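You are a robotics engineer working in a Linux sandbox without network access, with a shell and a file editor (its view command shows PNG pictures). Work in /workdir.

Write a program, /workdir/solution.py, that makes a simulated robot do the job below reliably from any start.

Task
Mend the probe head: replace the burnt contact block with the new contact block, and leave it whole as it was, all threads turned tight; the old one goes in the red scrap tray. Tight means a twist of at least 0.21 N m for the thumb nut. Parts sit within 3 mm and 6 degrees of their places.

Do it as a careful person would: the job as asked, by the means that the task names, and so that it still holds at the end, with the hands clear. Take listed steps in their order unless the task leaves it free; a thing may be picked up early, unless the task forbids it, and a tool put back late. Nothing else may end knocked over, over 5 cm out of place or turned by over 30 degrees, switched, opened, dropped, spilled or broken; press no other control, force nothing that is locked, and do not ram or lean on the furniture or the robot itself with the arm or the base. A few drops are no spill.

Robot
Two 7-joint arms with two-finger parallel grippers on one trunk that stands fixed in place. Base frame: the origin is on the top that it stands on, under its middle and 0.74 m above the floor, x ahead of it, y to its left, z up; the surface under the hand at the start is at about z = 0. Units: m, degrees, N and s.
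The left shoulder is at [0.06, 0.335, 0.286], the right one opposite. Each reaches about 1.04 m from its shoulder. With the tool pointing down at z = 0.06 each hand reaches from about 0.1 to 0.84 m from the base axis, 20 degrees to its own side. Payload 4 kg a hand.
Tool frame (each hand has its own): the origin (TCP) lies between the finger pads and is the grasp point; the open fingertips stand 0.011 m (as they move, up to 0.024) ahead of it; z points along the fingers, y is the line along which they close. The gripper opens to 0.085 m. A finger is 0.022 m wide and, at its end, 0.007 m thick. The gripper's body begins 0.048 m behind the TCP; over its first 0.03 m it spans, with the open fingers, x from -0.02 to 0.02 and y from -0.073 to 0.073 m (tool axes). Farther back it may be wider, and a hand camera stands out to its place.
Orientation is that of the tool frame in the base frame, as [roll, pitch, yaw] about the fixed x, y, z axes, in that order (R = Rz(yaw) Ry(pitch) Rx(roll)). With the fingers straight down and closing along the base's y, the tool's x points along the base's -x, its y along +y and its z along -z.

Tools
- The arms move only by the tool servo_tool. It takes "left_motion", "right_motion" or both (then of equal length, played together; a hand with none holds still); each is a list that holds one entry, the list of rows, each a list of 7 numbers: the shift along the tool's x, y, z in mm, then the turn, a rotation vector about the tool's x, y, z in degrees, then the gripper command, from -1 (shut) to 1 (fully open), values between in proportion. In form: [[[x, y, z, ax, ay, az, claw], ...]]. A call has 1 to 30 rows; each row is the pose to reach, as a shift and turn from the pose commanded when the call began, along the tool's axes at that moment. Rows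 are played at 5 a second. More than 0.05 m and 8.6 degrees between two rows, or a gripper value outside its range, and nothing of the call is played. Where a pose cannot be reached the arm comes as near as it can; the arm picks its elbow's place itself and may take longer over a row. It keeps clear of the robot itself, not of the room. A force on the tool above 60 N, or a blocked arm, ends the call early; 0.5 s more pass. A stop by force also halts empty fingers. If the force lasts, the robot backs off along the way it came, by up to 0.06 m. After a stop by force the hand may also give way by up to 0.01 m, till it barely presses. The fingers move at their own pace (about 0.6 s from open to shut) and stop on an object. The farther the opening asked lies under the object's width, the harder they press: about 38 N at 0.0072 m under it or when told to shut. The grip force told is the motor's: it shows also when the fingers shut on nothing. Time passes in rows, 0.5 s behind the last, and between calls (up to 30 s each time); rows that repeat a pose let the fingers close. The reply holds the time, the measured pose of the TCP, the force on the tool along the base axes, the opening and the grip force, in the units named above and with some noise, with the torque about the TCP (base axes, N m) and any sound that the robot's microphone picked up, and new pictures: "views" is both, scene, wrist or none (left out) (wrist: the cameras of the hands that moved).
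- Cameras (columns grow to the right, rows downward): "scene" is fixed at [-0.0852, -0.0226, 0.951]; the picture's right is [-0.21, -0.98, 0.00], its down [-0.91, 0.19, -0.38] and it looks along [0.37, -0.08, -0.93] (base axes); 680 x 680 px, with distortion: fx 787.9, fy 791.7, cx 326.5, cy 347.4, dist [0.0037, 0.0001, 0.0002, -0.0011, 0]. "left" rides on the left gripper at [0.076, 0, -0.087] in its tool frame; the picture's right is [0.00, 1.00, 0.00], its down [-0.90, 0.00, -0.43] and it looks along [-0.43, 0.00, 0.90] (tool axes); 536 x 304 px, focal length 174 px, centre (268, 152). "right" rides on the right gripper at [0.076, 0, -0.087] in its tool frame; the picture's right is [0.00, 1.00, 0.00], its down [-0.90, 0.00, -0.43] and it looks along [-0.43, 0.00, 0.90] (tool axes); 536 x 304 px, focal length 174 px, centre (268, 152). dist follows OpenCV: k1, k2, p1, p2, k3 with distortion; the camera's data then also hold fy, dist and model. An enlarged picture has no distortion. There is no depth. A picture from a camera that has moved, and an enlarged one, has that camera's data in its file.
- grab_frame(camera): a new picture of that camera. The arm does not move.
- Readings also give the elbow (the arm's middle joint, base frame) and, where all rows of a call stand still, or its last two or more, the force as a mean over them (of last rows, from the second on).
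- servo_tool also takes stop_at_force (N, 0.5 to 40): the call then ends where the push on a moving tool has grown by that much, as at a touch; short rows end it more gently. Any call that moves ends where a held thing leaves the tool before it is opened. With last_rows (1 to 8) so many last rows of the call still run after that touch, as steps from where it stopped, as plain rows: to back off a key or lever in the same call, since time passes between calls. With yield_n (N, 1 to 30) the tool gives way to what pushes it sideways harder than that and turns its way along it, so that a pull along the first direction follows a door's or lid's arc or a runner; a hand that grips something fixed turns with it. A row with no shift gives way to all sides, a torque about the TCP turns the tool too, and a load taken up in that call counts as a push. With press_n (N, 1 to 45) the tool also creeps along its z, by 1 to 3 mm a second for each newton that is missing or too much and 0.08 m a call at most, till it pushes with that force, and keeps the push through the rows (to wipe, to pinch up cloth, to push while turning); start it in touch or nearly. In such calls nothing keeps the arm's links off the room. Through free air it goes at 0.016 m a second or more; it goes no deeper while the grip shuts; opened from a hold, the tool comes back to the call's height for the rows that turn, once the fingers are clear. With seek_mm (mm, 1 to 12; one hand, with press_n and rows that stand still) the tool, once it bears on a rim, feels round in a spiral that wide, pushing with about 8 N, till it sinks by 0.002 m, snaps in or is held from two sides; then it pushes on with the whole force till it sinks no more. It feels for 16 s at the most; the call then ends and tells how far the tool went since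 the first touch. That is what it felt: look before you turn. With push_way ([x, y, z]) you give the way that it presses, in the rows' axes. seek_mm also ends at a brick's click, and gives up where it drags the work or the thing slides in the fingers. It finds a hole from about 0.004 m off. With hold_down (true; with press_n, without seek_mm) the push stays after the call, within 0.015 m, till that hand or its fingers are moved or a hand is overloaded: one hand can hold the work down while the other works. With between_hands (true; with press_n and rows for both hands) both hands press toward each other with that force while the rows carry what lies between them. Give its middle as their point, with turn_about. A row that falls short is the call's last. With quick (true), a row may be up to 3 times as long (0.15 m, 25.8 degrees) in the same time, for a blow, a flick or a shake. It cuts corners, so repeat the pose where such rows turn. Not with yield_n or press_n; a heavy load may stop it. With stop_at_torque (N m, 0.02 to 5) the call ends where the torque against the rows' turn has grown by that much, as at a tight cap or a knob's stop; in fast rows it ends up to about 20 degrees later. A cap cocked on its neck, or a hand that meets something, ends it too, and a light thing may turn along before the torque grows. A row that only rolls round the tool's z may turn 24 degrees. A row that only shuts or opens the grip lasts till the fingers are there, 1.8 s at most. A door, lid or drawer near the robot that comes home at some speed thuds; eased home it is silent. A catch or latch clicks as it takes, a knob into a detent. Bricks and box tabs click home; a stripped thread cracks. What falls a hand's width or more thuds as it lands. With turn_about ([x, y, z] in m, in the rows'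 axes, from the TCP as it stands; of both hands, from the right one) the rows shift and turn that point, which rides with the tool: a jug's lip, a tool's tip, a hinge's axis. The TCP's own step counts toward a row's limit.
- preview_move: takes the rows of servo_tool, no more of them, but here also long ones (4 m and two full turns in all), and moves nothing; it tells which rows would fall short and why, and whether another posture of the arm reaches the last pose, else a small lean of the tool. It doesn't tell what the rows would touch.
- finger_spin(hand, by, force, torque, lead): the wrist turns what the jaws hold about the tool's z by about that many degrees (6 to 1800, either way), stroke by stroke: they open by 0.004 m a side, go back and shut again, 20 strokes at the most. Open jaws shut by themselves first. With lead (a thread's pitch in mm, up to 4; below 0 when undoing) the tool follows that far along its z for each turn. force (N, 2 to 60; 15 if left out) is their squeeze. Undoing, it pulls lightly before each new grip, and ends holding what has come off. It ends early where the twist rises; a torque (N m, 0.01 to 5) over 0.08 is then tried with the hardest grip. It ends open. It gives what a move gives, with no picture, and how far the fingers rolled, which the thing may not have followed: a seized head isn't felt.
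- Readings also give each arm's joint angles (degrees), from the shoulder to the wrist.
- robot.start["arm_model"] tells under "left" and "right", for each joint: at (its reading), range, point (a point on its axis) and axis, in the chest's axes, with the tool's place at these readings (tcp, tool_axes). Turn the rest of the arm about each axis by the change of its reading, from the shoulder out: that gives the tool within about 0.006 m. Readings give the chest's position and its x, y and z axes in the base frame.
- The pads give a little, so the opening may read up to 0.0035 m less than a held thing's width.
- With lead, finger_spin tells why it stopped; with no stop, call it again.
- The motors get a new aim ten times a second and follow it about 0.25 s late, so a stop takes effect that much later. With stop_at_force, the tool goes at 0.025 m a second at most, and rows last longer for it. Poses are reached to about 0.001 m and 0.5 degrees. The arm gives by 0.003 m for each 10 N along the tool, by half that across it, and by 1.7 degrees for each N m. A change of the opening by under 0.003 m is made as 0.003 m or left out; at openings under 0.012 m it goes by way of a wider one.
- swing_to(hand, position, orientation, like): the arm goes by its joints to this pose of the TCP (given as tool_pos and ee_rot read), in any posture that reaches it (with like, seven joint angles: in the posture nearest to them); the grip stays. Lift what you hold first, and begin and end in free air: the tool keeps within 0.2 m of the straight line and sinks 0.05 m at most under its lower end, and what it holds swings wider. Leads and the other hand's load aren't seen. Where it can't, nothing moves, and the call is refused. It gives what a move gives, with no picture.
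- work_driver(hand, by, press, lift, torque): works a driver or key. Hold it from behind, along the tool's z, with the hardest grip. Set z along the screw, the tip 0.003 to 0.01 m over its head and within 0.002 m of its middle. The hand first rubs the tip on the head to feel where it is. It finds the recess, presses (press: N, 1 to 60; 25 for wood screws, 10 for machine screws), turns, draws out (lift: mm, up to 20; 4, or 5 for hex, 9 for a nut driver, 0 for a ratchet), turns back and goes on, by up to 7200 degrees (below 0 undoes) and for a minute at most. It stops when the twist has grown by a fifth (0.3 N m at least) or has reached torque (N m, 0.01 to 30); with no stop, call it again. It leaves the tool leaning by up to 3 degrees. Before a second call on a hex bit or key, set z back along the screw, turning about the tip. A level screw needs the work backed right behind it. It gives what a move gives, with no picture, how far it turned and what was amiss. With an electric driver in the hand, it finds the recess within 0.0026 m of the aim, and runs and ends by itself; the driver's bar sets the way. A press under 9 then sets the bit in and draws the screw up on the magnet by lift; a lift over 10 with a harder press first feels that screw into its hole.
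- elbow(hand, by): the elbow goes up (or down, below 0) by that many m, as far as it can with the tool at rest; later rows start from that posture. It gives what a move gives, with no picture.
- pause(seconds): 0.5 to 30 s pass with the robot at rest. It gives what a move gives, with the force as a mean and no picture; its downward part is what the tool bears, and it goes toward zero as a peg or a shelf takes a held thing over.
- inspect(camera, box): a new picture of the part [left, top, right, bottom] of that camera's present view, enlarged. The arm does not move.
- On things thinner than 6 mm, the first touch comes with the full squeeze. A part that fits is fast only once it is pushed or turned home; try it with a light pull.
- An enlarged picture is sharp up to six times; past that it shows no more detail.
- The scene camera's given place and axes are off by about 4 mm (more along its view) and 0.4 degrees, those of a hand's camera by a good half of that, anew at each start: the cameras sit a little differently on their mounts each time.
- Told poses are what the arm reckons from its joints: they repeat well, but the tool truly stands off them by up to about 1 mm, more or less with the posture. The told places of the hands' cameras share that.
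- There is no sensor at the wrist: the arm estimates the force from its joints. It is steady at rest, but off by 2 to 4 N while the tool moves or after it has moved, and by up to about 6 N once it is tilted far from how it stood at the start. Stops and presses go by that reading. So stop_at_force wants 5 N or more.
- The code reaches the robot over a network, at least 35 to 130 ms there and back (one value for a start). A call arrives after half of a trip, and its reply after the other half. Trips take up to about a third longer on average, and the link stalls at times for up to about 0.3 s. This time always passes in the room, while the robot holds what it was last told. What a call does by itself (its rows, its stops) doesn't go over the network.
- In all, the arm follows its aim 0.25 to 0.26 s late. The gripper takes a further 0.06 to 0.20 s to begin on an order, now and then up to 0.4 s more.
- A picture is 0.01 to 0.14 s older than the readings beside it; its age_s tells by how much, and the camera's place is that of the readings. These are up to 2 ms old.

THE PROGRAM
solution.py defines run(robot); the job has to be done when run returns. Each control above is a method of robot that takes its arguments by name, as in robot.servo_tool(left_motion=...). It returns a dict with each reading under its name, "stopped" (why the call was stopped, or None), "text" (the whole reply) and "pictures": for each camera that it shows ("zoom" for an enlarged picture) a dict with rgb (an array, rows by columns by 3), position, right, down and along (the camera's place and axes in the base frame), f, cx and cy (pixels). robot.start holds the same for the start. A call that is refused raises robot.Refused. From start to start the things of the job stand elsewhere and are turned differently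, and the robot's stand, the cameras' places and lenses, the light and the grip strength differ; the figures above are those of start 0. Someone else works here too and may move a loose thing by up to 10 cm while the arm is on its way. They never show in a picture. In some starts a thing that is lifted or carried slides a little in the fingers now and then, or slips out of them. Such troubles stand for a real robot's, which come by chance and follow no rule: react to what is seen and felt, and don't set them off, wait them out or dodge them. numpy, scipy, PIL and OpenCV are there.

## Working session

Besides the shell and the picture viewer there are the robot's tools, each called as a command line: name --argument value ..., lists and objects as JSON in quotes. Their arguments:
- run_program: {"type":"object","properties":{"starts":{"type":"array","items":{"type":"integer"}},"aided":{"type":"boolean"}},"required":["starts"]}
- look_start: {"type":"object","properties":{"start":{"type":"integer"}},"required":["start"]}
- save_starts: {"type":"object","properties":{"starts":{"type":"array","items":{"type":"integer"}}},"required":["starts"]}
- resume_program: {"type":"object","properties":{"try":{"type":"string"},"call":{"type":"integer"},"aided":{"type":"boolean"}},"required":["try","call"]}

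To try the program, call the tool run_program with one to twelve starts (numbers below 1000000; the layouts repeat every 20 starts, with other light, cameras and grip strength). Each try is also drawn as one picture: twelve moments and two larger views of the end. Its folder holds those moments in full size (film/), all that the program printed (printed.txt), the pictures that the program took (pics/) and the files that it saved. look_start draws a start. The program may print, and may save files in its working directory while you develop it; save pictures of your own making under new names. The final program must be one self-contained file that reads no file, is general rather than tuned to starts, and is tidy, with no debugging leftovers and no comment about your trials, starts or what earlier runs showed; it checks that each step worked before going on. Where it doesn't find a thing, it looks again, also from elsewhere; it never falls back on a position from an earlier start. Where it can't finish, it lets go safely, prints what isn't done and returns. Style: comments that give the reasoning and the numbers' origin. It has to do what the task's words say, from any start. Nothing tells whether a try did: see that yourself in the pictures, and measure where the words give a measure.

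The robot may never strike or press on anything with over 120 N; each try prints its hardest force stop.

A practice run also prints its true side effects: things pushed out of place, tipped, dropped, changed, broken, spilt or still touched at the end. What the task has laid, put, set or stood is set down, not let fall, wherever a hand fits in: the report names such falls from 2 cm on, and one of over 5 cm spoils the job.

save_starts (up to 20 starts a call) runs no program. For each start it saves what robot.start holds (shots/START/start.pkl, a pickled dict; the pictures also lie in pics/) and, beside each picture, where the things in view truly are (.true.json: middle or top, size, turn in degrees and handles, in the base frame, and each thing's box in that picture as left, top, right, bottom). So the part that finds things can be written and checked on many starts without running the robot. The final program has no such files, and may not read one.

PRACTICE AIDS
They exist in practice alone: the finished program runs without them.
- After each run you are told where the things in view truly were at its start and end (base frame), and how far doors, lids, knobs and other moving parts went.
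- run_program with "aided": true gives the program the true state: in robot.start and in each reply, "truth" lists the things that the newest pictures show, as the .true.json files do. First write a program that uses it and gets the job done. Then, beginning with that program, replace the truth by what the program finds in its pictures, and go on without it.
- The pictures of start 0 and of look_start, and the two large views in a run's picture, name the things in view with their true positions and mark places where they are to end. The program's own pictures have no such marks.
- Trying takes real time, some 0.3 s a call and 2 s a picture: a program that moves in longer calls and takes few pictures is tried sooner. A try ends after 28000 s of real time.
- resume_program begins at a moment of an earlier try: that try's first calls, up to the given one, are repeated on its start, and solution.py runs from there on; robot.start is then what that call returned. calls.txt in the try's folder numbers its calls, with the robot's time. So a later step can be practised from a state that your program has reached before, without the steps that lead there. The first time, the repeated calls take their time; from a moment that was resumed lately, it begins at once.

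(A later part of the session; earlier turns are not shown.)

View /tmp/m0.png

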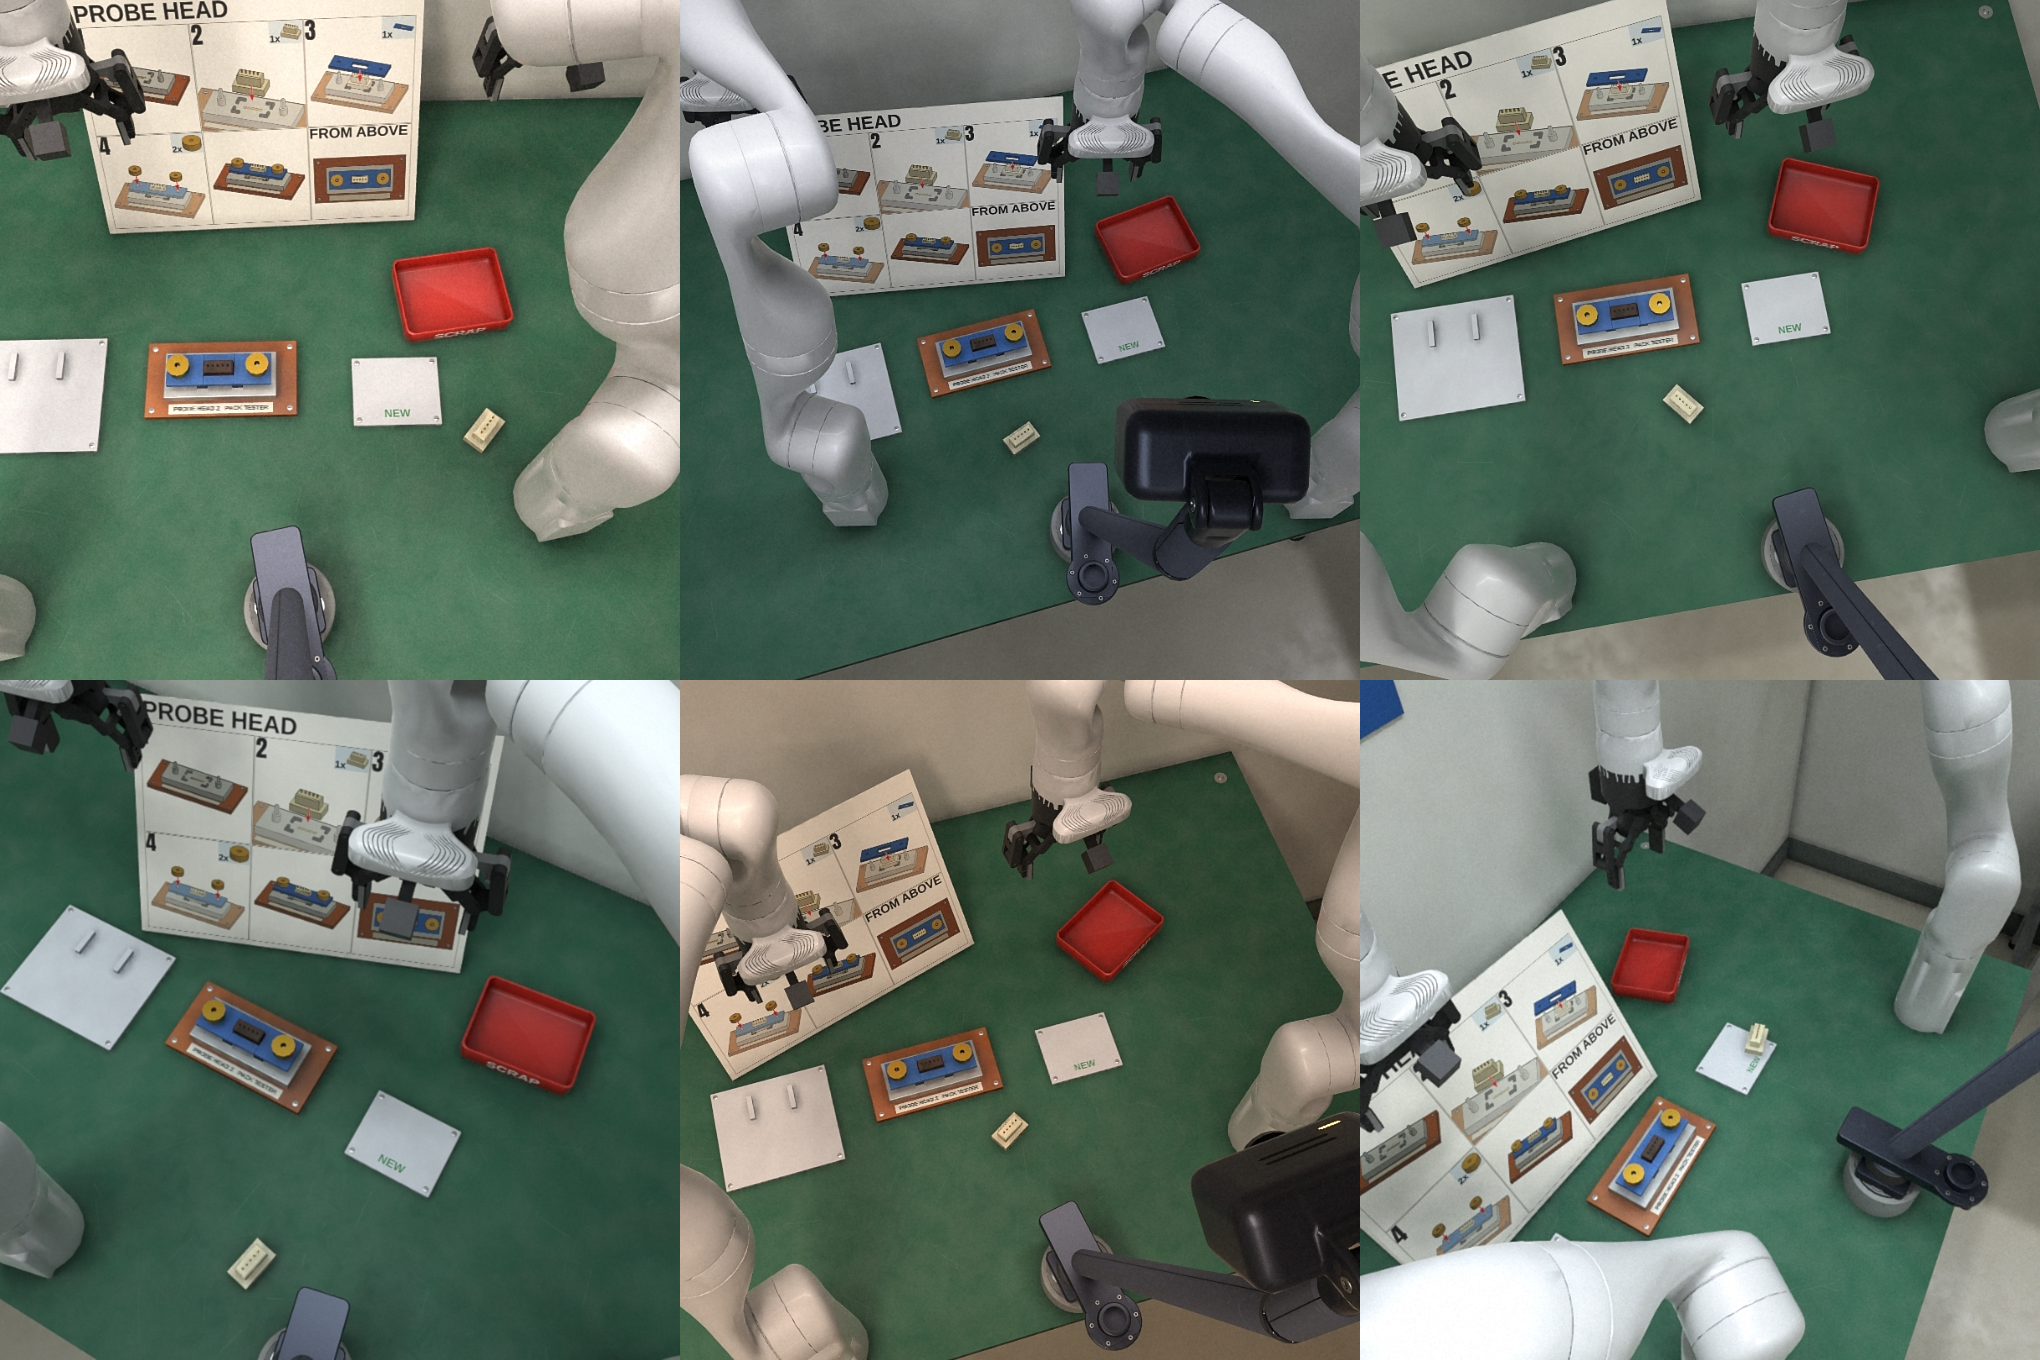

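View /tmp/m1.png

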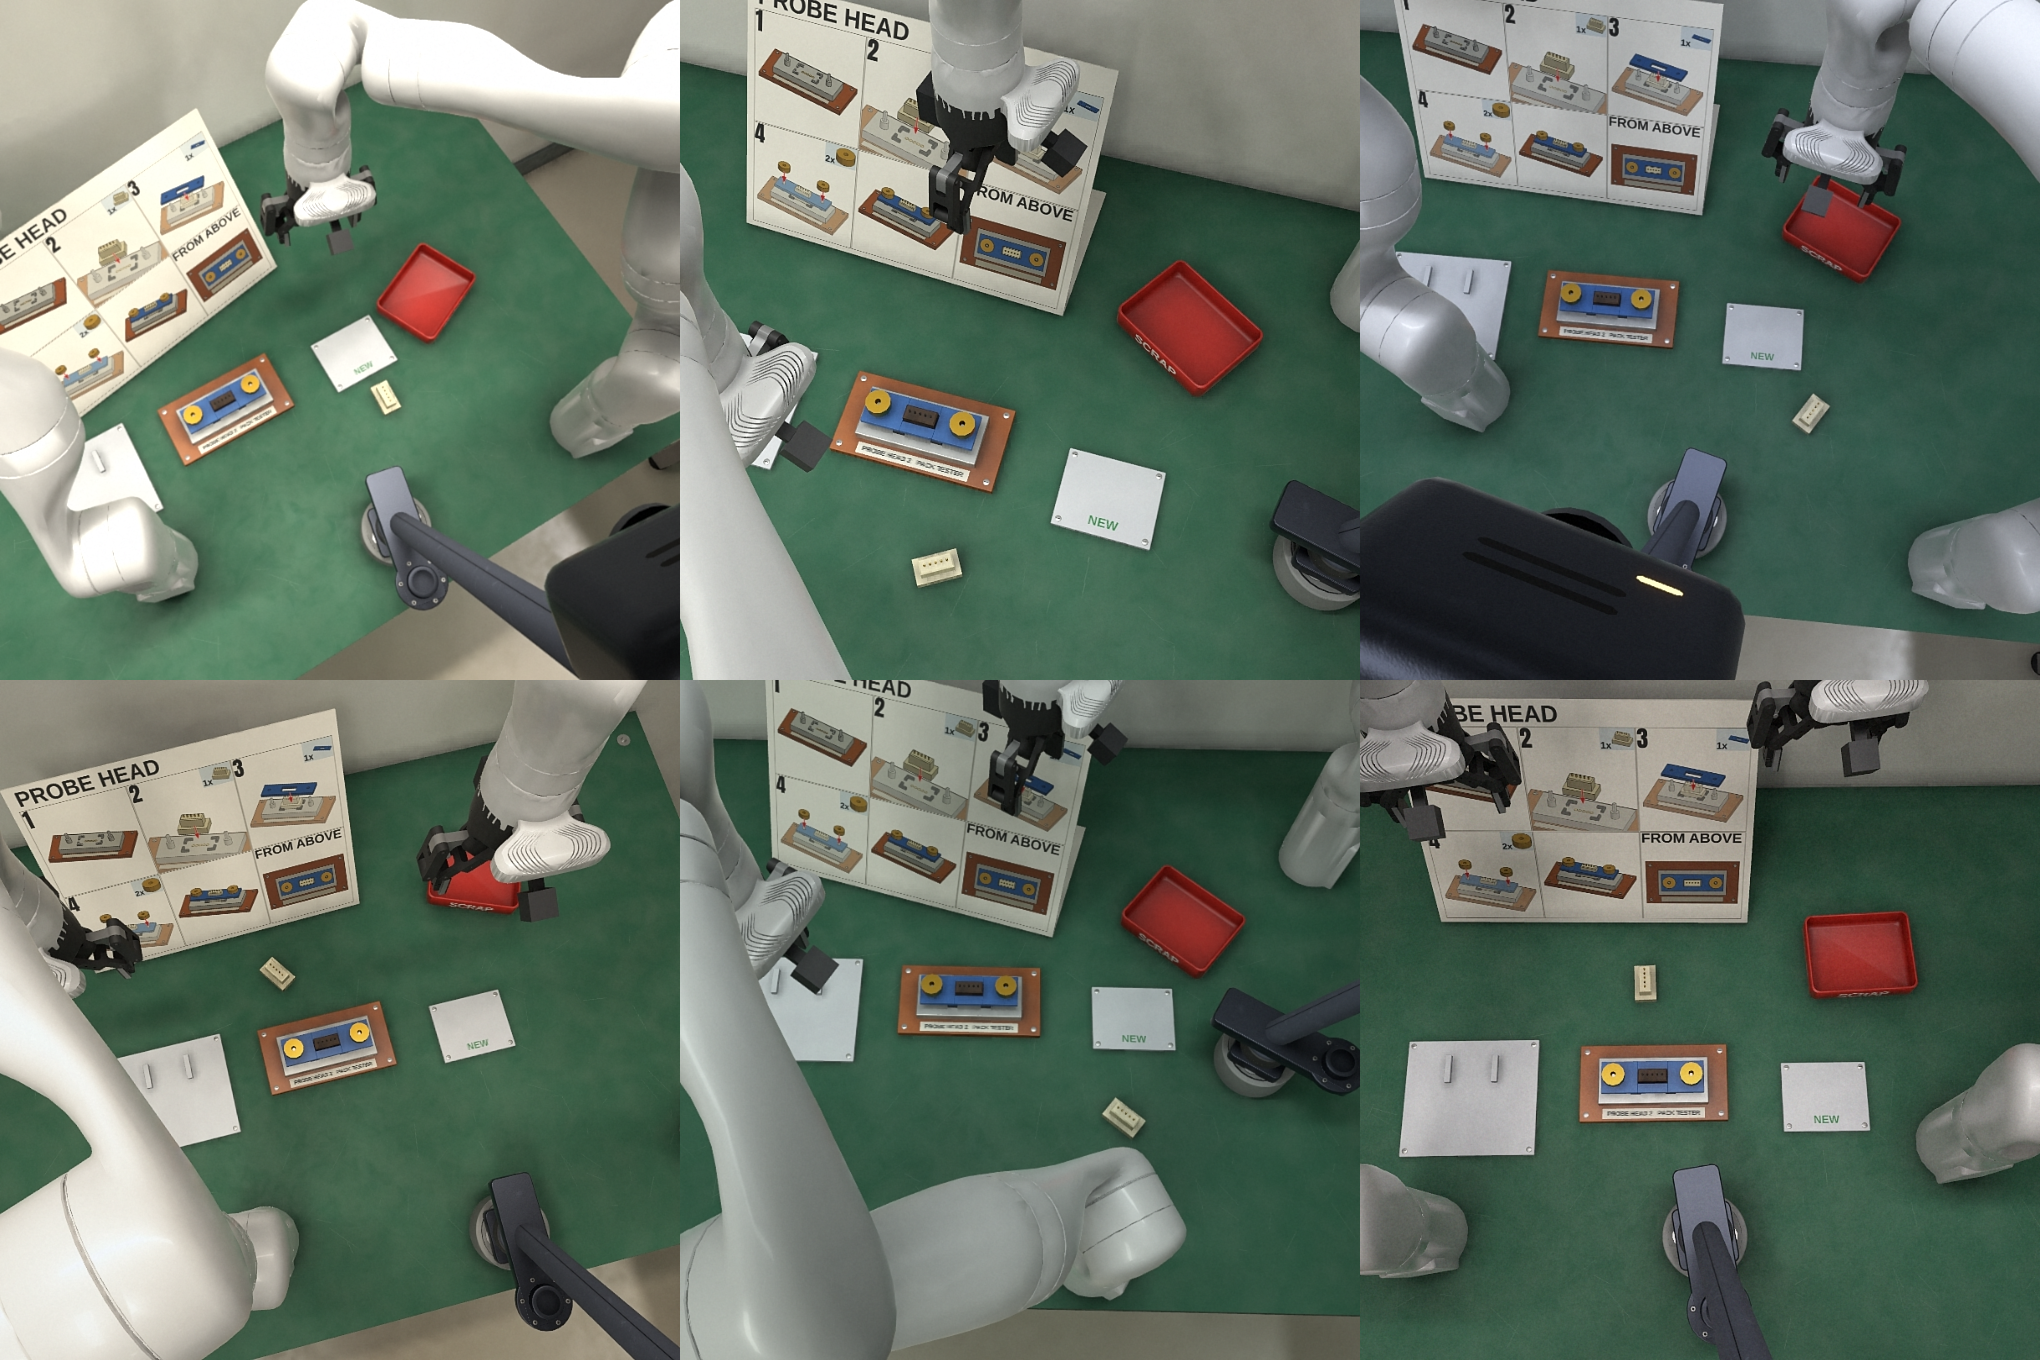

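View /tmp/m2.png

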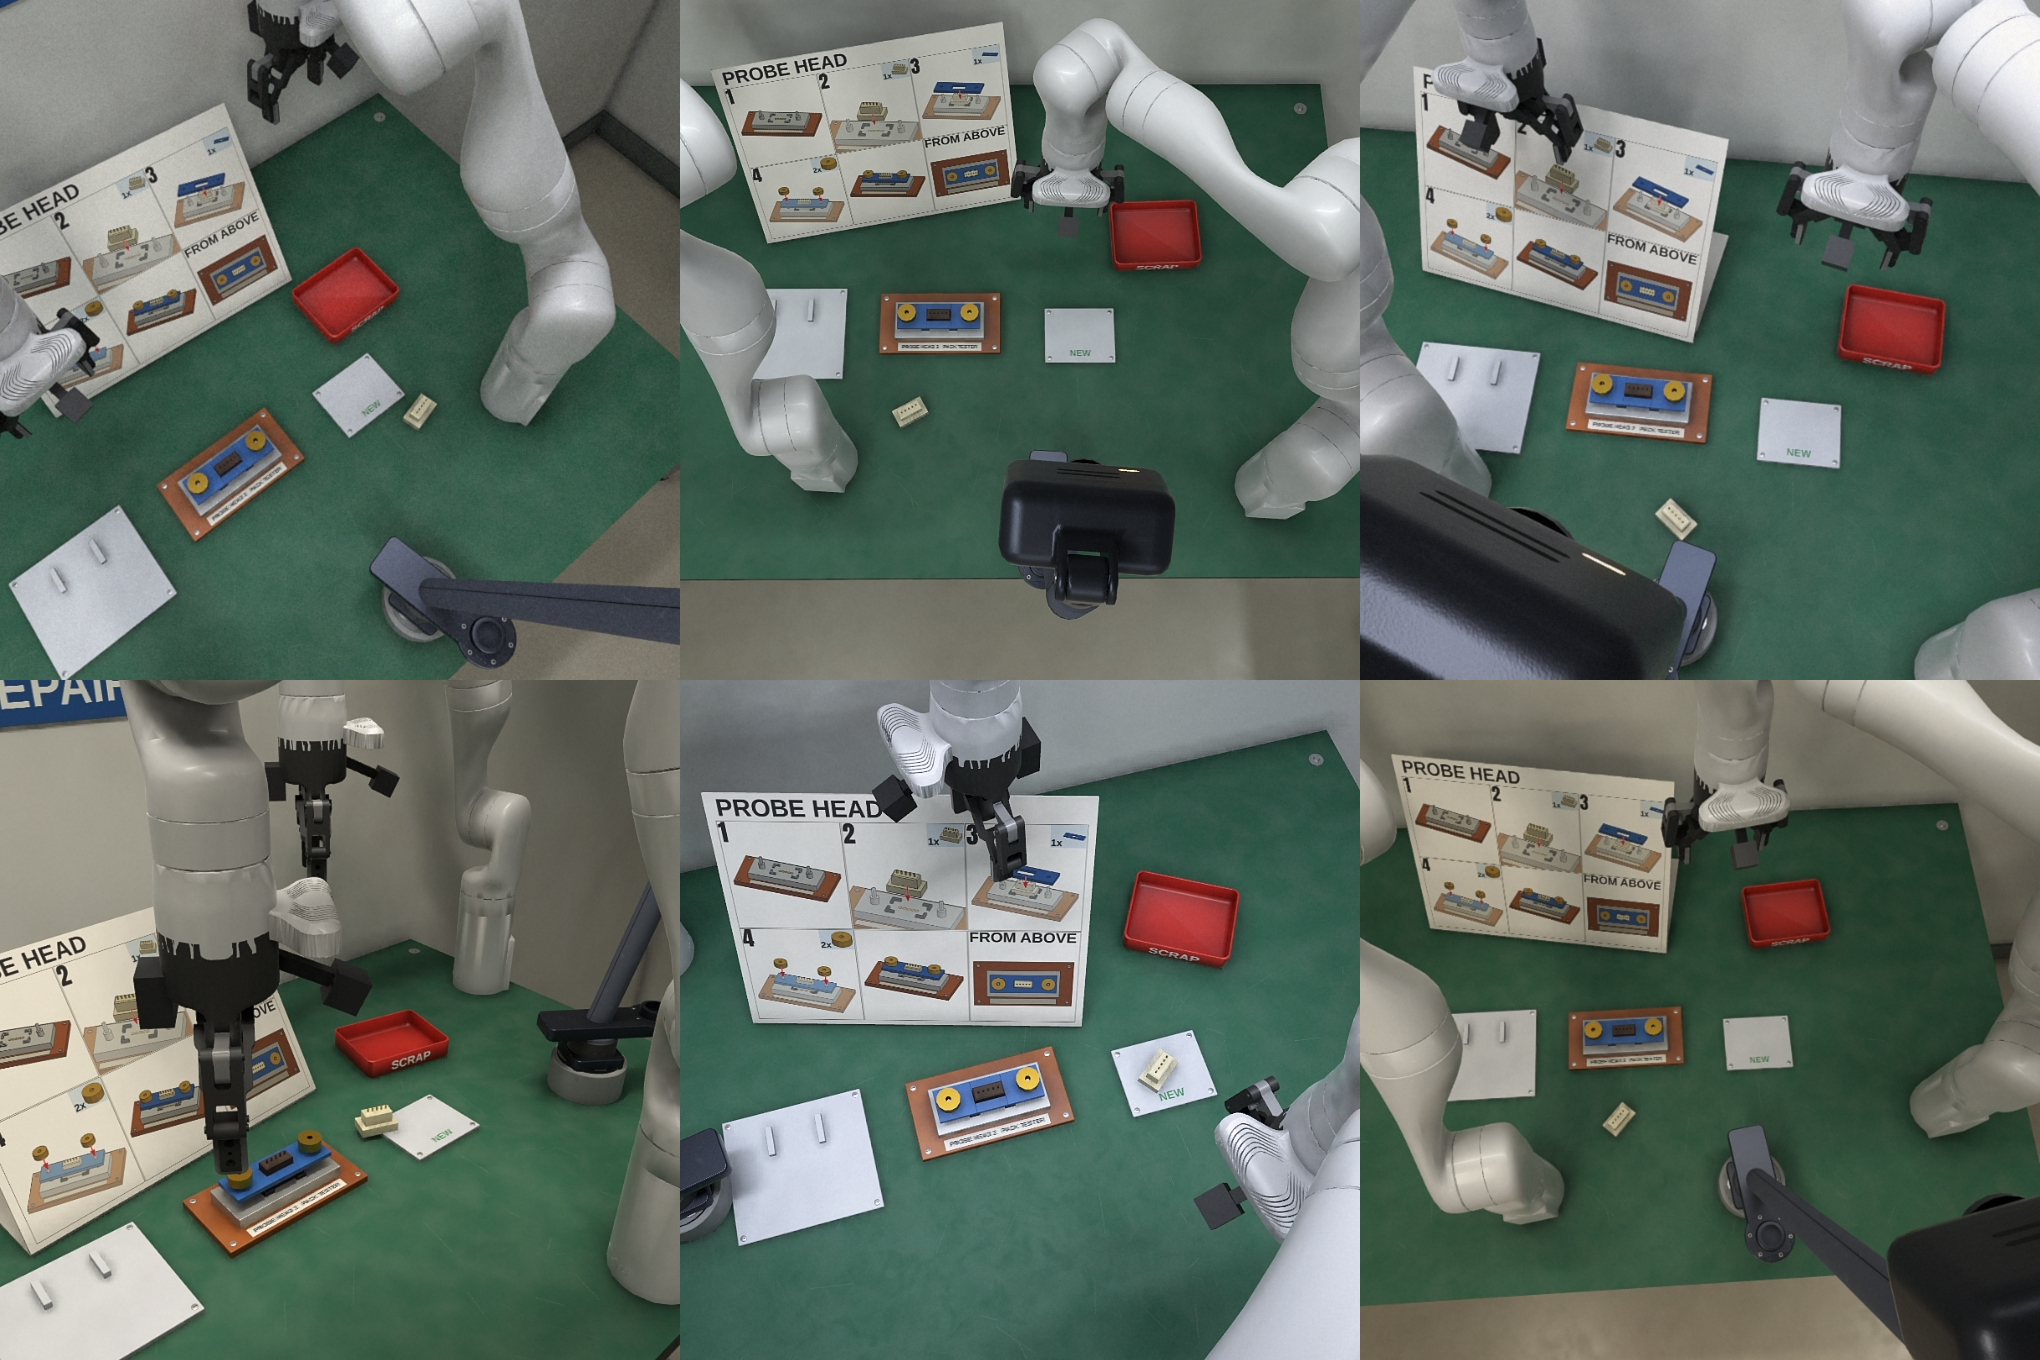

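```bash
cd /workdir; python3 - <<'E'
import json,pickle,numpy as np
for s in [0]+list(range(2,20)):
    d=pickle.load(open(f'shots/{s}/start.pkl','rb'))
    th={}
    for c in ['scene','left','right']:
        for t in json.load(open(f'shots/{s}/pics/000_{c}.true.json'))['things']:
            if 'centre' in t: th[(t['name'],tuple(t['centre']))]=t
    print('---',s,'cam',d['pictures']['scene']['position'],d['pictures']['scene']['f'],'L',d['left_tool_pos'],d['left_ee_rot'],'R',d['right_tool_pos'],d['right_ee_rot'], d['chest position'])
    for (n,c),t in sorted(th.items()): print('   ',n,c,t['size'],t['yaw'],t['tilt'])
E
```

```text
--- 0 cam [-0.0852 -0.0226  0.951 ] 787.9 L [0.4453, 0.1147, 0.3116] [-180.0, 0.0, -180.0] R [0.4628, -0.3703, 0.2612] [180.0, 0.0, 180.0] [-0.0, 0.0, 0.2857]
    burnt contact block (0.29, 0.033, 0.04) [0.048, 0.028, 0.033] -101.0 0
    clamp plate (0.29, 0.033, 0.039) [0.128, 0.04, 0.006] -101.0 0
    leaflet (0.596, -0.071, 0.133) [0.42, 0.193, 0.265] -99.0 0
    new contact block (0.157, -0.273, 0.017) [0.048, 0.028, 0.033] -51.0 0
    red scrap tray (0.341, -0.28, 0.015) [0.14, 0.11, 0.03] -93.0 0
    thumb nut (0.281, -0.014, 0.05) [0.028, 0.028, 0.016] -101.0 0
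    thumb nut (0.299, 0.081, 0.05) [0.028, 0.028, 0.016] -101.0 0
--- 2 cam [-0.27    0.1135  1.3519] 936.1 L [0.4476, 0.4262, 0.3473] [-179.9, 0.0, -180.0] R [0.3754, -0.0059, 0.3548] [180.0, 0.0, -179.9] [0.0001, 0.0002, 0.2857]
    burnt contact block (0.277, 0.143, 0.04) [0.048, 0.028, 0.033] -75.0 0
    clamp plate (0.277, 0.143, 0.039) [0.128, 0.04, 0.006] -75.0 0
    leaflet (0.486, 0.229, 0.133) [0.42, 0.193, 0.265] -86.0 0
    new contact block (0.138, 0.087, 0.017) [0.048, 0.028, 0.033] 125.0 0
    red scrap tray (0.464, -0.121, 0.015) [0.14, 0.11, 0.03] -69.0 0
    thumb nut (0.265, 0.19, 0.05) [0.028, 0.028, 0.016] -75.0 0
    thumb nut (0.289, 0.097, 0.05) [0.028, 0.028, 0.016] -75.0 0
--- 3 cam [0.0867 0.1311 1.0044] 746.6 L [0.4565, 0.2957, 0.3151] [180.0, 0.2, -179.9] R [0.4532, -0.0814, 0.2841] [-180.0, 0.1, 179.9] [0.0001, 0.0002, 0.286]
    burnt contact block (0.359, 0.133, 0.04) [0.048, 0.028, 0.033] -97.0 0
    clamp plate (0.359, 0.133, 0.039) [0.128, 0.04, 0.006] -97.0 0
    leaflet (0.588, 0.197, 0.133) [0.42, 0.193, 0.265] -88.0 0
    new contact block (0.224, 0.091, 0.017) [0.048, 0.028, 0.033] -147.0 0
    red scrap tray (0.435, -0.176, 0.015) [0.14, 0.11, 0.03] -120.0 0
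    thumb nut (0.353, 0.085, 0.05) [0.028, 0.028, 0.016] -97.0 0
    thumb nut (0.365, 0.181, 0.05) [0.028, 0.028, 0.016] -97.0 0
--- 4 cam [-0.0631 -0.0464  0.9937] 877.1 L [0.5023, 0.3933, 0.2845] [-180.0, 0.0, -179.9] R [0.3758, 0.0114, 0.3405] [-180.0, 0.0, -179.9] [0.0002, 0.0, 0.2859]
    burnt contact block (0.343, 0.18, 0.04) [0.048, 0.028, 0.033] -102.0 0
    clamp plate (0.343, 0.18, 0.039) [0.128, 0.04, 0.006] -102.0 0
    leaflet (0.584, 0.18, 0.133) [0.42, 0.193, 0.265] -82.0 0
    new contact block (0.094, 0.092, 0.017) [0.048, 0.028, 0.033] 156.0 0
    red scrap tray (0.453, -0.142, 0.015) [0.14, 0.11, 0.03] -97.0 0
    thumb nut (0.333, 0.133, 0.05) [0.028, 0.028, 0.016] -102.0 0
    thumb nut (0.353, 0.227, 0.05) [0.028, 0.028, 0.016] -102.0 0
--- 5 cam [-0.1438  0.1782  1.2889] 936.1 L [0.4218, 0.1831, 0.2987] [-180.0, 0.0, 180.0] R [0.4245, -0.1774, 0.3144] [-180.0, 0.1, -180.0] [-0.0, -0.0, 0.2857]
    burnt contact block (0.349, 0.056, 0.04) [0.048, 0.028, 0.033] -100.0 0
    clamp plate (0.349, 0.056, 0.039) [0.128, 0.04, 0.006] -100.0 0
    leaflet (0.591, 0.127, 0.133) [0.42, 0.193, 0.265] -83.0 0
    new contact block (0.219, -0.007, 0.017) [0.048, 0.028, 0.033] 112.0 0
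    red scrap tray (0.44, -0.291, 0.015) [0.14, 0.11, 0.03] -69.0 0
    thumb nut (0.341, 0.009, 0.05) [0.028, 0.028, 0.016] -100.0 0
    thumb nut (0.357, 0.104, 0.05) [0.028, 0.028, 0.016] -100.0 0
--- 6 cam [0.0137 0.4873 0.8631] 665.2 L [0.4318, 0.3311, 0.315] [179.9, 0.1, -179.8] R [0.4522, -0.0839, 0.301] [180.0, 0.0, -180.0] [-0.0001, 0.0, 0.2859]
    burnt contact block (0.28, 0.146, 0.04) [0.048, 0.028, 0.033] -87.0 0
    clamp plate (0.28, 0.146, 0.039) [0.128, 0.04, 0.006] -87.0 0
    leaflet (0.465, 0.227, 0.133) [0.42, 0.193, 0.265] -93.0 0
    new contact block (0.26, -0.115, 0.023) [0.048, 0.028, 0.033] -73.0 0
    red scrap tray (0.492, -0.157, 0.015) [0.14, 0.11, 0.03] -68.0 0
    thumb nut (0.278, 0.194, 0.05) [0.028, 0.028, 0.016] -87.0 0
    thumb nut (0.283, 0.098, 0.05) [0.028, 0.028, 0.016] -87.0 0
--- 7 cam [-0.0793  0.1332  1.0936] 723.9 L [0.4916, 0.5311, 0.3249] [180.0, 0.0, -179.9] R [0.3762, -0.0084, 0.261] [-179.9, -0.1, -179.9] [-0.0001, 0.0, 0.2859]
    burnt contact block (0.256, 0.185, 0.04) [0.048, 0.028, 0.033] -78.0 0
    clamp plate (0.256, 0.185, 0.039) [0.128, 0.04, 0.006] -78.0 0
    leaflet (0.474, 0.27, 0.133) [0.42, 0.193, 0.265] -67.0 0
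    new contact block (0.194, -0.056, 0.017) [0.048, 0.028, 0.033] -171.0 0
    red scrap tray (0.339, -0.178, 0.015) [0.14, 0.11, 0.03] -53.0 0
    thumb nut (0.247, 0.232, 0.05) [0.028, 0.028, 0.016] -78.0 0
    thumb nut (0.266, 0.138, 0.05) [0.028, 0.028, 0.016] -78.0 0
--- 8 cam [0.1704 0.3745 0.9897] 936.1 L [0.4867, 0.2417, 0.2867] [-179.9, -0.1, -179.9] R [0.4522, -0.0827, 0.2691] [179.9, 0.0, 179.9] [0.0001, 0.0001, 0.2857]
    burnt contact block (0.447, 0.076, 0.04) [0.048, 0.028, 0.033] -167.0 0
    clamp plate (0.447, 0.076, 0.039) [0.128, 0.04, 0.006] -167.0 0
    leaflet (0.6, -0.19, 0.133) [0.42, 0.193, 0.265] -170.0 0
    new contact block (0.354, 0.203, 0.017) [0.048, 0.028, 0.033] 43.0 0
    red scrap tray (0.237, -0.184, 0.015) [0.14, 0.11, 0.03] 160.0 0
    thumb nut (0.4, 0.065, 0.05) [0.028, 0.028, 0.016] -167.0 0
    thumb nut (0.494, 0.087, 0.05) [0.028, 0.028, 0.016] -167.0 0
--- 9 cam [-0.0857 -0.0341  1.0413] 779.2 L [0.4615, 0.4692, 0.3621] [-180.0, 0.0, 180.0] R [0.3755, -0.0271, 0.2678] [180.0, 0.1, 179.9] [-0.0, -0.0001, 0.2858]
    burnt contact block (0.237, 0.203, 0.04) [0.048, 0.028, 0.033] -75.0 0
    clamp plate (0.237, 0.203, 0.039) [0.128, 0.04, 0.006] -75.0 0
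    leaflet (0.473, 0.354, 0.133) [0.42, 0.193, 0.265] -79.0 0
    new contact block (0.188, -0.11, 0.017) [0.048, 0.028, 0.033] -19.0 0
    red scrap tray (0.462, -0.069, 0.015) [0.14, 0.11, 0.03] -103.0 0
    thumb nut (0.224, 0.249, 0.05) [0.028, 0.028, 0.016] -75.0 0
    thumb nut (0.249, 0.156, 0.05) [0.028, 0.028, 0.016] -75.0 0
--- 10 cam [0.1134 0.2352 0.9933] 678.9 L [0.3765, 0.4356, 0.3162] [-179.9, 0.0, -180.0] R [0.3762, 0.0076, 0.3641] [180.0, 0.0, -180.0] [0.0001, 0.0, 0.2859]
    burnt contact block (0.308, 0.187, 0.04) [0.048, 0.028, 0.033] -89.0 0
    clamp plate (0.308, 0.187, 0.039) [0.128, 0.04, 0.006] -89.0 0
    leaflet (0.606, 0.301, 0.133) [0.42, 0.193, 0.265] -87.0 0
    new contact block (0.435, 0.235, 0.017) [0.048, 0.028, 0.033] -145.0 0
    red scrap tray (0.525, -0.1, 0.015) [0.14, 0.11, 0.03] -111.0 0
    thumb nut (0.307, 0.235, 0.05) [0.028, 0.028, 0.016] -89.0 0
    thumb nut (0.309, 0.139, 0.05) [0.028, 0.028, 0.016] -89.0 0
--- 11 cam [0.0942 0.4829 1.014 ] 813.7 L [0.4359, 0.3247, 0.3575] [180.0, 0.1, 180.0] R [0.3742, -0.042, 0.2835] [-180.0, 0.0, -180.0] [-0.0, -0.0001, 0.2858]
    burnt contact block (0.362, 0.124, 0.04) [0.048, 0.028, 0.033] -150.0 0
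    clamp plate (0.362, 0.124, 0.039) [0.128, 0.04, 0.006] -150.0 0
    leaflet (0.545, -0.056, 0.133) [0.42, 0.193, 0.265] -165.0 0
    new contact block (0.107, 0.159, 0.017) [0.048, 0.028, 0.033] 172.0 0
    red scrap tray (0.172, -0.13, 0.015) [0.14, 0.11, 0.03] 171.0 0
    thumb nut (0.321, 0.1, 0.05) [0.028, 0.028, 0.016] -150.0 0
    thumb nut (0.404, 0.148, 0.05) [0.028, 0.028, 0.016] -150.0 0
--- 12 cam [-0.0297  0.0279  0.9978] 786.7 L [0.4236, 0.1792, 0.3351] [180.0, 0.0, -180.0] R [0.4222, -0.1824, 0.3393] [179.9, 0.1, 180.0] [0.0, -0.0002, 0.2858]
    burnt contact block (0.199, 0.031, 0.04) [0.048, 0.028, 0.033] -99.0 0
    clamp plate (0.199, 0.031, 0.039) [0.128, 0.04, 0.006] -99.0 0
    leaflet (0.53, 0.06, 0.133) [0.42, 0.193, 0.265] -100.0 0
    new contact block (0.335, 0.021, 0.017) [0.048, 0.028, 0.033] 173.0 0
    red scrap tray (0.324, -0.268, 0.015) [0.14, 0.11, 0.03] -96.0 0
    thumb nut (0.192, -0.017, 0.05) [0.028, 0.028, 0.016] -99.0 0
    thumb nut (0.207, 0.078, 0.05) [0.028, 0.028, 0.016] -99.0 0
--- 13 cam [0.0325 0.1606 0.9678] 689.6 L [0.444, 0.1193, 0.269] [-180.0, 0.0, 180.0] R [0.5071, -0.3737, 0.2916] [-180.0, 0.0, -180.0] [0.0001, 0.0001, 0.2858]
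    burnt contact block (0.311, 0.024, 0.04) [0.048, 0.028, 0.033] -103.0 0
    clamp plate (0.311, 0.024, 0.039) [0.128, 0.04, 0.006] -103.0 0
    leaflet (0.601, -0.106, 0.133) [0.42, 0.193, 0.265] -107.0 0
    new contact block (0.151, -0.218, 0.017) [0.048, 0.028, 0.033] 91.0 0
    red scrap tray (0.358, -0.305, 0.015) [0.14, 0.11, 0.03] -103.0 0
    thumb nut (0.3, -0.023, 0.05) [0.028, 0.028, 0.016] -103.0 0
    thumb nut (0.322, 0.071, 0.05) [0.028, 0.028, 0.016] -103.0 0
--- 14 cam [-0.2028  0.043   1.4095] 936.1 L [0.422, 0.5666, 0.3318] [180.0, 0.0, 180.0] R [0.3761, -0.0024, 0.2623] [-180.0, 0.0, -180.0] [-0.0, -0.0002, 0.2859]
    burnt contact block (0.288, 0.178, 0.04) [0.048, 0.028, 0.033] -86.0 0
    clamp plate (0.288, 0.178, 0.039) [0.128, 0.04, 0.006] -86.0 0
    leaflet (0.554, 0.29, 0.133) [0.42, 0.193, 0.265] -76.0 0
    new contact block (0.141, 0.212, 0.017) [0.048, 0.028, 0.033] -57.0 0
    red scrap tray (0.455, -0.157, 0.015) [0.14, 0.11, 0.03] -85.0 0
    thumb nut (0.285, 0.225, 0.05) [0.028, 0.028, 0.016] -86.0 0
    thumb nut (0.291, 0.13, 0.05) [0.028, 0.028, 0.016] -86.0 0
--- 15 cam [-0.1265 -0.0618  1.0353] 811.8 L [0.4206, 0.3453, 0.2699] [179.9, 0.1, 180.0] R [0.3728, -0.0542, 0.325] [-179.9, 0.0, 179.9] [-0.0, -0.0001, 0.2857]
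    burnt contact block (0.252, 0.147, 0.04) [0.048, 0.028, 0.033] -76.0 0
    clamp plate (0.252, 0.147, 0.039) [0.128, 0.04, 0.006] -76.0 0
    leaflet (0.447, 0.326, 0.133) [0.42, 0.193, 0.265] -87.0 0
    new contact block (0.117, 0.043, 0.017) [0.048, 0.028, 0.033] -114.0 0
    red scrap tray (0.476, -0.149, 0.015) [0.14, 0.11, 0.03] -82.0 0
    thumb nut (0.241, 0.193, 0.05) [0.028, 0.028, 0.016] -76.0 0
    thumb nut (0.264, 0.1, 0.05) [0.028, 0.028, 0.016] -76.0 0
--- 16 cam [0.4442 0.8406 0.5898] 756.1 L [0.4688, 0.4017, 0.2698] [180.0, 0.0, 180.0] R [0.3747, -0.0234, 0.3141] [-179.9, -0.1, -179.9] [-0.0, -0.0001, 0.2858]
    burnt contact block (0.437, 0.182, 0.04) [0.048, 0.028, 0.033] -146.0 0
    clamp plate (0.437, 0.182, 0.039) [0.128, 0.04, 0.006] -146.0 0
    leaflet (0.597, 0.044, 0.133) [0.42, 0.193, 0.265] -139.0 0
    new contact block (0.307, 0.078, 0.023) [0.048, 0.028, 0.033] -166.0 0
    red scrap tray (0.254, -0.117, 0.015) [0.14, 0.11, 0.03] -158.0 0
    thumb nut (0.397, 0.155, 0.05) [0.028, 0.028, 0.016] -146.0 0
    thumb nut (0.477, 0.209, 0.05) [0.028, 0.028, 0.016] -146.0 0
--- 17 cam [ 0.2491 -0.3287  0.9422] 800.8 L [0.4446, 0.1187, 0.2858] [180.0, 0.0, -179.9] R [0.515, -0.3021, 0.272] [-180.0, 0.0, -180.0] [0.0, -0.0001, 0.2857]
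    burnt contact block (0.365, -0.051, 0.04) [0.048, 0.028, 0.033] -11.0 0
    clamp plate (0.365, -0.051, 0.039) [0.128, 0.04, 0.006] -11.0 0
    leaflet (0.371, 0.169, 0.133) [0.42, 0.193, 0.265] -27.0 0
    new contact block (0.57, -0.108, 0.023) [0.048, 0.028, 0.033] 28.0 0
    red scrap tray (0.705, 0.064, 0.015) [0.14, 0.11, 0.03] -40.0 0
    thumb nut (0.318, -0.042, 0.05) [0.028, 0.028, 0.016] -11.0 0
    thumb nut (0.412, -0.06, 0.05) [0.028, 0.028, 0.016] -11.0 0
--- 18 cam [-0.0805  0.1245  1.0615] 669.6 L [0.522, 0.5259, 0.2746] [180.0, 0.0, 179.9] R [0.3754, -0.0197, 0.3626] [-179.9, 0.0, -179.9] [0.0, 0.0001, 0.2859]
    burnt contact block (0.275, 0.148, 0.04) [0.048, 0.028, 0.033] -98.0 0
    clamp plate (0.275, 0.148, 0.039) [0.128, 0.04, 0.006] -98.0 0
    leaflet (0.571, 0.222, 0.133) [0.42, 0.193, 0.265] -108.0 0
    new contact block (0.142, 0.182, 0.017) [0.048, 0.028, 0.033] -51.0 0
    red scrap tray (0.443, -0.167, 0.015) [0.14, 0.11, 0.03] -94.0 0
    thumb nut (0.268, 0.101, 0.05) [0.028, 0.028, 0.016] -98.0 0
    thumb nut (0.282, 0.196, 0.05) [0.028, 0.028, 0.016] -98.0 0
--- 19 cam [-0.0664 -0.0523  0.9774] 737.8 L [0.4205, 0.4477, 0.2754] [-180.0, 0.0, -180.0] R [0.3739, 0.04, 0.3333] [179.9, 0.0, 180.0] [-0.0, -0.0001, 0.2857]
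    burnt contact block (0.263, 0.203, 0.04) [0.048, 0.028, 0.033] -83.0 0
    clamp plate (0.263, 0.203, 0.039) [0.128, 0.04, 0.006] -83.0 0
    leaflet (0.449, 0.315, 0.133) [0.42, 0.193, 0.265] -78.0 0
    new contact block (0.162, 0.163, 0.017) [0.048, 0.028, 0.033] 122.0 0
    red scrap tray (0.46, -0.086, 0.015) [0.14, 0.11, 0.03] -99.0 0
    thumb nut (0.257, 0.25, 0.05) [0.028, 0.028, 0.016] -83.0 0
    thumb nut (0.268, 0.155, 0.05) [0.028, 0.028, 0.016] -83.0 0
```

```bash
cd /workdir; cat > solution.py <<'E'
import numpy as np
def run(robot):
    print(robot.start.keys())
    print([m for m in dir(robot) if not m.startswith('_')])
    for box in ([10,40,360,290],[20,120,150,200],[140,90,260,200],[240,60,350,170],[70,190,170,290],[160,170,270,260],[255,160,365,250],[255,310,405,425],[250,265,305,320],[100,340,260,480]):
        r=robot.inspect(camera='scene',box=box)
        print({k:(v.shape if k=='rgb' else v) for k,v in r['pictures']['zoom'].items()}, r['text'])
E
```

```text
(no output)
```

run_program --starts '[10]'

```text
start 10: the program ran to its end; ended at 1 s after 10 calls; force stops 0; side effects: none; picture: runs/003_start10/film.png
truly, at the start (base frame, m): new contact block middle [0.435, 0.235, 0.017], turned -145.0 degrees; clamp plate middle [0.308, 0.187, 0.039], turned -89.0 degrees; thumb nut middle [0.307, 0.235, 0.05], turned -89.0 degrees; thumb nut middle [0.309, 0.139, 0.05], turned -89.0 degrees; burnt contact block middle [0.308, 0.187, 0.04], turned -89.0 degrees; red scrap tray top [0.525, -0.1, 0.004], turned -111.0 degrees; leaflet middle [0.606, 0.301, 0.133], turned -87.0 degrees; red scrap tray middle [0.525, -0.1, 0.015], turned -111.0 degrees
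truly, at the end (base frame, m): new contact block middle [0.435, 0.235, 0.017], turned -145.0 degrees; clamp plate middle [0.308, 0.187, 0.039], turned -89.0 degrees; thumb nut middle [0.307, 0.235, 0.05], turned -89.0 degrees; thumb nut middle [0.309, 0.139, 0.05], turned -89.0 degrees; burnt contact block middle [0.308, 0.187, 0.04], turned -89.0 degrees; red scrap tray top [0.525, -0.1, 0.004], turned -111.0 degrees; leaflet middle [0.606, 0.301, 0.133], turned -87.0 degrees; red scrap tray middle [0.525, -0.1, 0.015], turned -111.0 degrees
rgb': (680, 680, 3)} 5.25 times; it has an f, cx and cy of its own
{'position': array([0.1134, 0.2352, 0.9933]), 'right': array([-0.2248, -0.9744,  0.    ]), 'down': array([-0.9482,  0.2187, -0.2306]), 'along': array([ 0.2247, -0.0518, -0.9731]), 'f': 3851.8, 'cx': 1056.4, 'cy': 1482.3, 'age_s': 0.092, 'rgb': (680, 680, 3)} 5.67 times; it has an f, cx and cy of its own
{'position': array([0.1134, 0.2352, 0.9933]), 'right': array([-0.2248, -0.9744,  0.    ]), 'down': array([-0.9482,  0.2187, -0.2306]), 'along': array([ 0.2247, -0.0518, -0.9731]), 'f': 4193.9, 'cx': 533.8, 'cy': 1768.3, 'age_s': 0.072, 'rgb': (680, 680, 3)} 6.18 times; it has an f, cx and cy of its own
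{'position': array([0.1134, 0.2352, 0.9933]), 'right': array([-0.2248, -0.9744,  0.    ]), 'down': array([-0.9482,  0.2187, -0.2306]), 'along': array([ 0.2247, -0.0518, -0.9731]), 'f': 4626.0, 'cx': 1744.9, 'cy': 1067.8, 'age_s': 0.072, 'rgb': (680, 680, 3)} 6.81 times; it has an f, cx and cy of its own
{'position': array([0.1134, 0.2352, 0.9933]), 'right': array([-0.2248, -0.9744,  0.    ]), 'down': array([-0.9482,  0.2187, -0.2306]), 'along': array([ 0.2247, -0.0518, -0.9731]), 'f': 4200.3, 'cx': 1029.0, 'cy': 1154.9, 'age_s': 0.072, 'rgb': (680, 680, 3)} 6.19 times; it has an f, cx and cy of its own
{'position': array([0.1134, 0.2352, 0.9933]), 'right': array([-0.2248, -0.9744,  0.    ]), 'down': array([-0.9482,  0.2187, -0.2306]), 'along': array([ 0.2247, -0.0518, -0.9731]), 'f': 4197.2, 'cx': 441.7, 'cy': 1216.3, 'age_s': 0.096, 'rgb': (680, 680, 3)} 6.18 times; it has an f, cx and cy of its own
{'position': array([0.1134, 0.2352, 0.9933]), 'right': array([-0.2248, -0.9744,  0.    ]), 'down': array([-0.9482,  0.2187, -0.2306]), 'along': array([ 0.2247, -0.0518, -0.9731]), 'f': 3077.1, 'cx': 323.8, 'cy': 249.4, 'age_s': 0.073, 'rgb': (680, 680, 3)} 4.53 times; it has an f, cx and cy of its own
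{'position': array([0.1134, 0.2352, 0.9933]), 'right': array([-0.2248, -0.9744,  0.    ]), 'down': array([-0.9482,  0.2187, -0.2306]), 'along': array([ 0.2247, -0.0518, -0.9731]), 'f': 8394.2, 'cx': 945.5, 'cy': 1015.3, 'age_s': 0.096, 'rgb': (680, 680, 3)} 12.36 times; it has an f, cx and cy of its own
{'position': array([0.1134, 0.2352, 0.9933]), 'right': array([-0.2248, -0.9744,  0.    ]), 'down': array([-0.9482,  0.2187, -0.2306]), 'along': array([ 0.2247, -0.0518, -0.9731]), 'f': 2890.3, 'cx': 962.8, 'cy': 74.8, 'age_s': 0.096, 'rgb': (680, 680, 3)} 4.26 times; it has an f, cx and cy of its own
```

```bash
cd /workdir; ls -R runs; cat runs/003_start10/calls.txt; head -c 1500 runs/003_start10/printed.txt
cat > /workdir/mont.py <<'E'
import sys
from PIL import Image, ImageDraw
def mont(files,out,cols=3,w=None):
    ims=[Image.open(f).convert('RGB') for f in files]
    if w: ims=[i.resize((w,int(i.height*w/i.width)),Image.LANCZOS) for i in ims]
    W=max(i.width for i in ims);H=max(i.height for i in ims)
    rows=(len(ims)+cols-1)//cols
    m=Image.new('RGB',(W*cols,H*rows))
    d=ImageDraw.Draw(m)
    for k,i in enumerate(ims):
        m.paste(i,((k%cols)*W,(k//cols)*H))
        d.text(((k%cols)*W+3,(k//cols)*H+3),'/'.join(files[k].split('/')[-3:]),fill=(255,0,255))
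    m.save(out)
if __name__=='__main__':
    mont(sys.argv[4:],sys.argv[1],int(sys.argv[2]),int(sys.argv[3]) or None)
E
python3 mont.py /tmp/a.png 3 0 $(ls runs/003_start10/pics/*zoom*.png | sed -n 2,7p); python3 mont.py /tmp/b.png 3 0 $(ls runs/003_start10/pics/*zoom*.png | sed -n 8,10p)
```

```text
runs:
003_start10

runs/003_start10:
calls.txt
film
film.png
pics
printed.txt
solution.py

runs/003_start10/film:
00_0s.png
01_0s.png
02_0s.png
03_0s.png
04_0s.png
05_0s.png
06_1s.png
07_1s.png
08_1s.png
09_1s.png
10_1s.png
11_1s.png

runs/003_start10/pics:
000_left.json
000_left.png
000_right.json
000_right.png
000_scene.json
000_scene.png
001_zoom.json
001_zoom.png
002_zoom.json
002_zoom.png
003_zoom.json
003_zoom.png
004_zoom.json
004_zoom.png
005_zoom.json
005_zoom.png
006_zoom.json
006_zoom.png
007_zoom.json
007_zoom.png
008_zoom.json
008_zoom.png
009_zoom.json
009_zoom.png
010_zoom.json
010_zoom.png
1 0.1 s inspect
2 0.2 s inspect
3 0.3 s inspect
4 0.3 s inspect
5 0.4 s inspect
6 0.5 s inspect
7 0.6 s inspect
8 0.7 s inspect
9 0.8 s inspect
10 0.9 s inspect
dict_keys(['stopped', 'text', 'clock', 'left_tool_pos', 'left_ee_rot', 'left_contact_force', 'left_moment', 'left_finger_gap', 'left_finger_force', 'left_joint angles', 'left_elbow', 'right_tool_pos', 'right_ee_rot', 'right_contact_force', 'right_moment', 'right_finger_gap', 'right_finger_force', 'right_joint angles', 'right_elbow', 'chest position', 'chest axes', 'pictures', 'arm_model'])
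['Refused', 'start']
{'position': array([0.1134, 0.2352, 0.9933]), 'right': array([-0.2248, -0.9744,  0.    ]), 'down': array([-0.9482,  0.2187, -0.2306]), 'along': array([ 0.2247, -0.0518, -0.9731]), 'f': 1321.4, 'cx': 614.5, 'cy': 689.7, 'age_s': 0.091, 'rgb': (680, 680, 3)} 1.95 times; it has an f, cx and cy of its own
{'position': array([0.1134, 0.2352, 0.9933]), 'right': array([-0.2248, -0.9744,  0.    ]), 'down': array([-0.9482,  0.2187, -0.2306]), 'along': array([ 0.2247, -0.0518, -0.9731]), 'f': 3563.5, 'cx': 1604.7, 'cy': 1317.8, 'age_s': 0.091, 'rgb': (680, 680, 3)} 5.25 times; it has an f, cx and cy of its own
{'position': array([0.1134, 0.2352, 0.9933]), 'right': array([-0.2248, -0.9744,  0.    ]), 'down': array([-0.9482,  0.2187, -0.2306]), 'along': array([ 0.2247, -0.0518, -0.9731]), 'f': 3851.8, 'cx': 1056.4, 'cy': 1482.3, 'age_s': 0.092, 'rgb': (680, 680, 3)} 5.67 times; it has an f, cx and cy of its own
{'position': array([0.1134, 0.2352, 0.9933]), 'right': array([-0.2248, -0.9744,  0.    ]), 'down': array([-0.9482,  0.2187, -0.2306]), 'along': array([ 0.2247, -0.0518, -0.9
```

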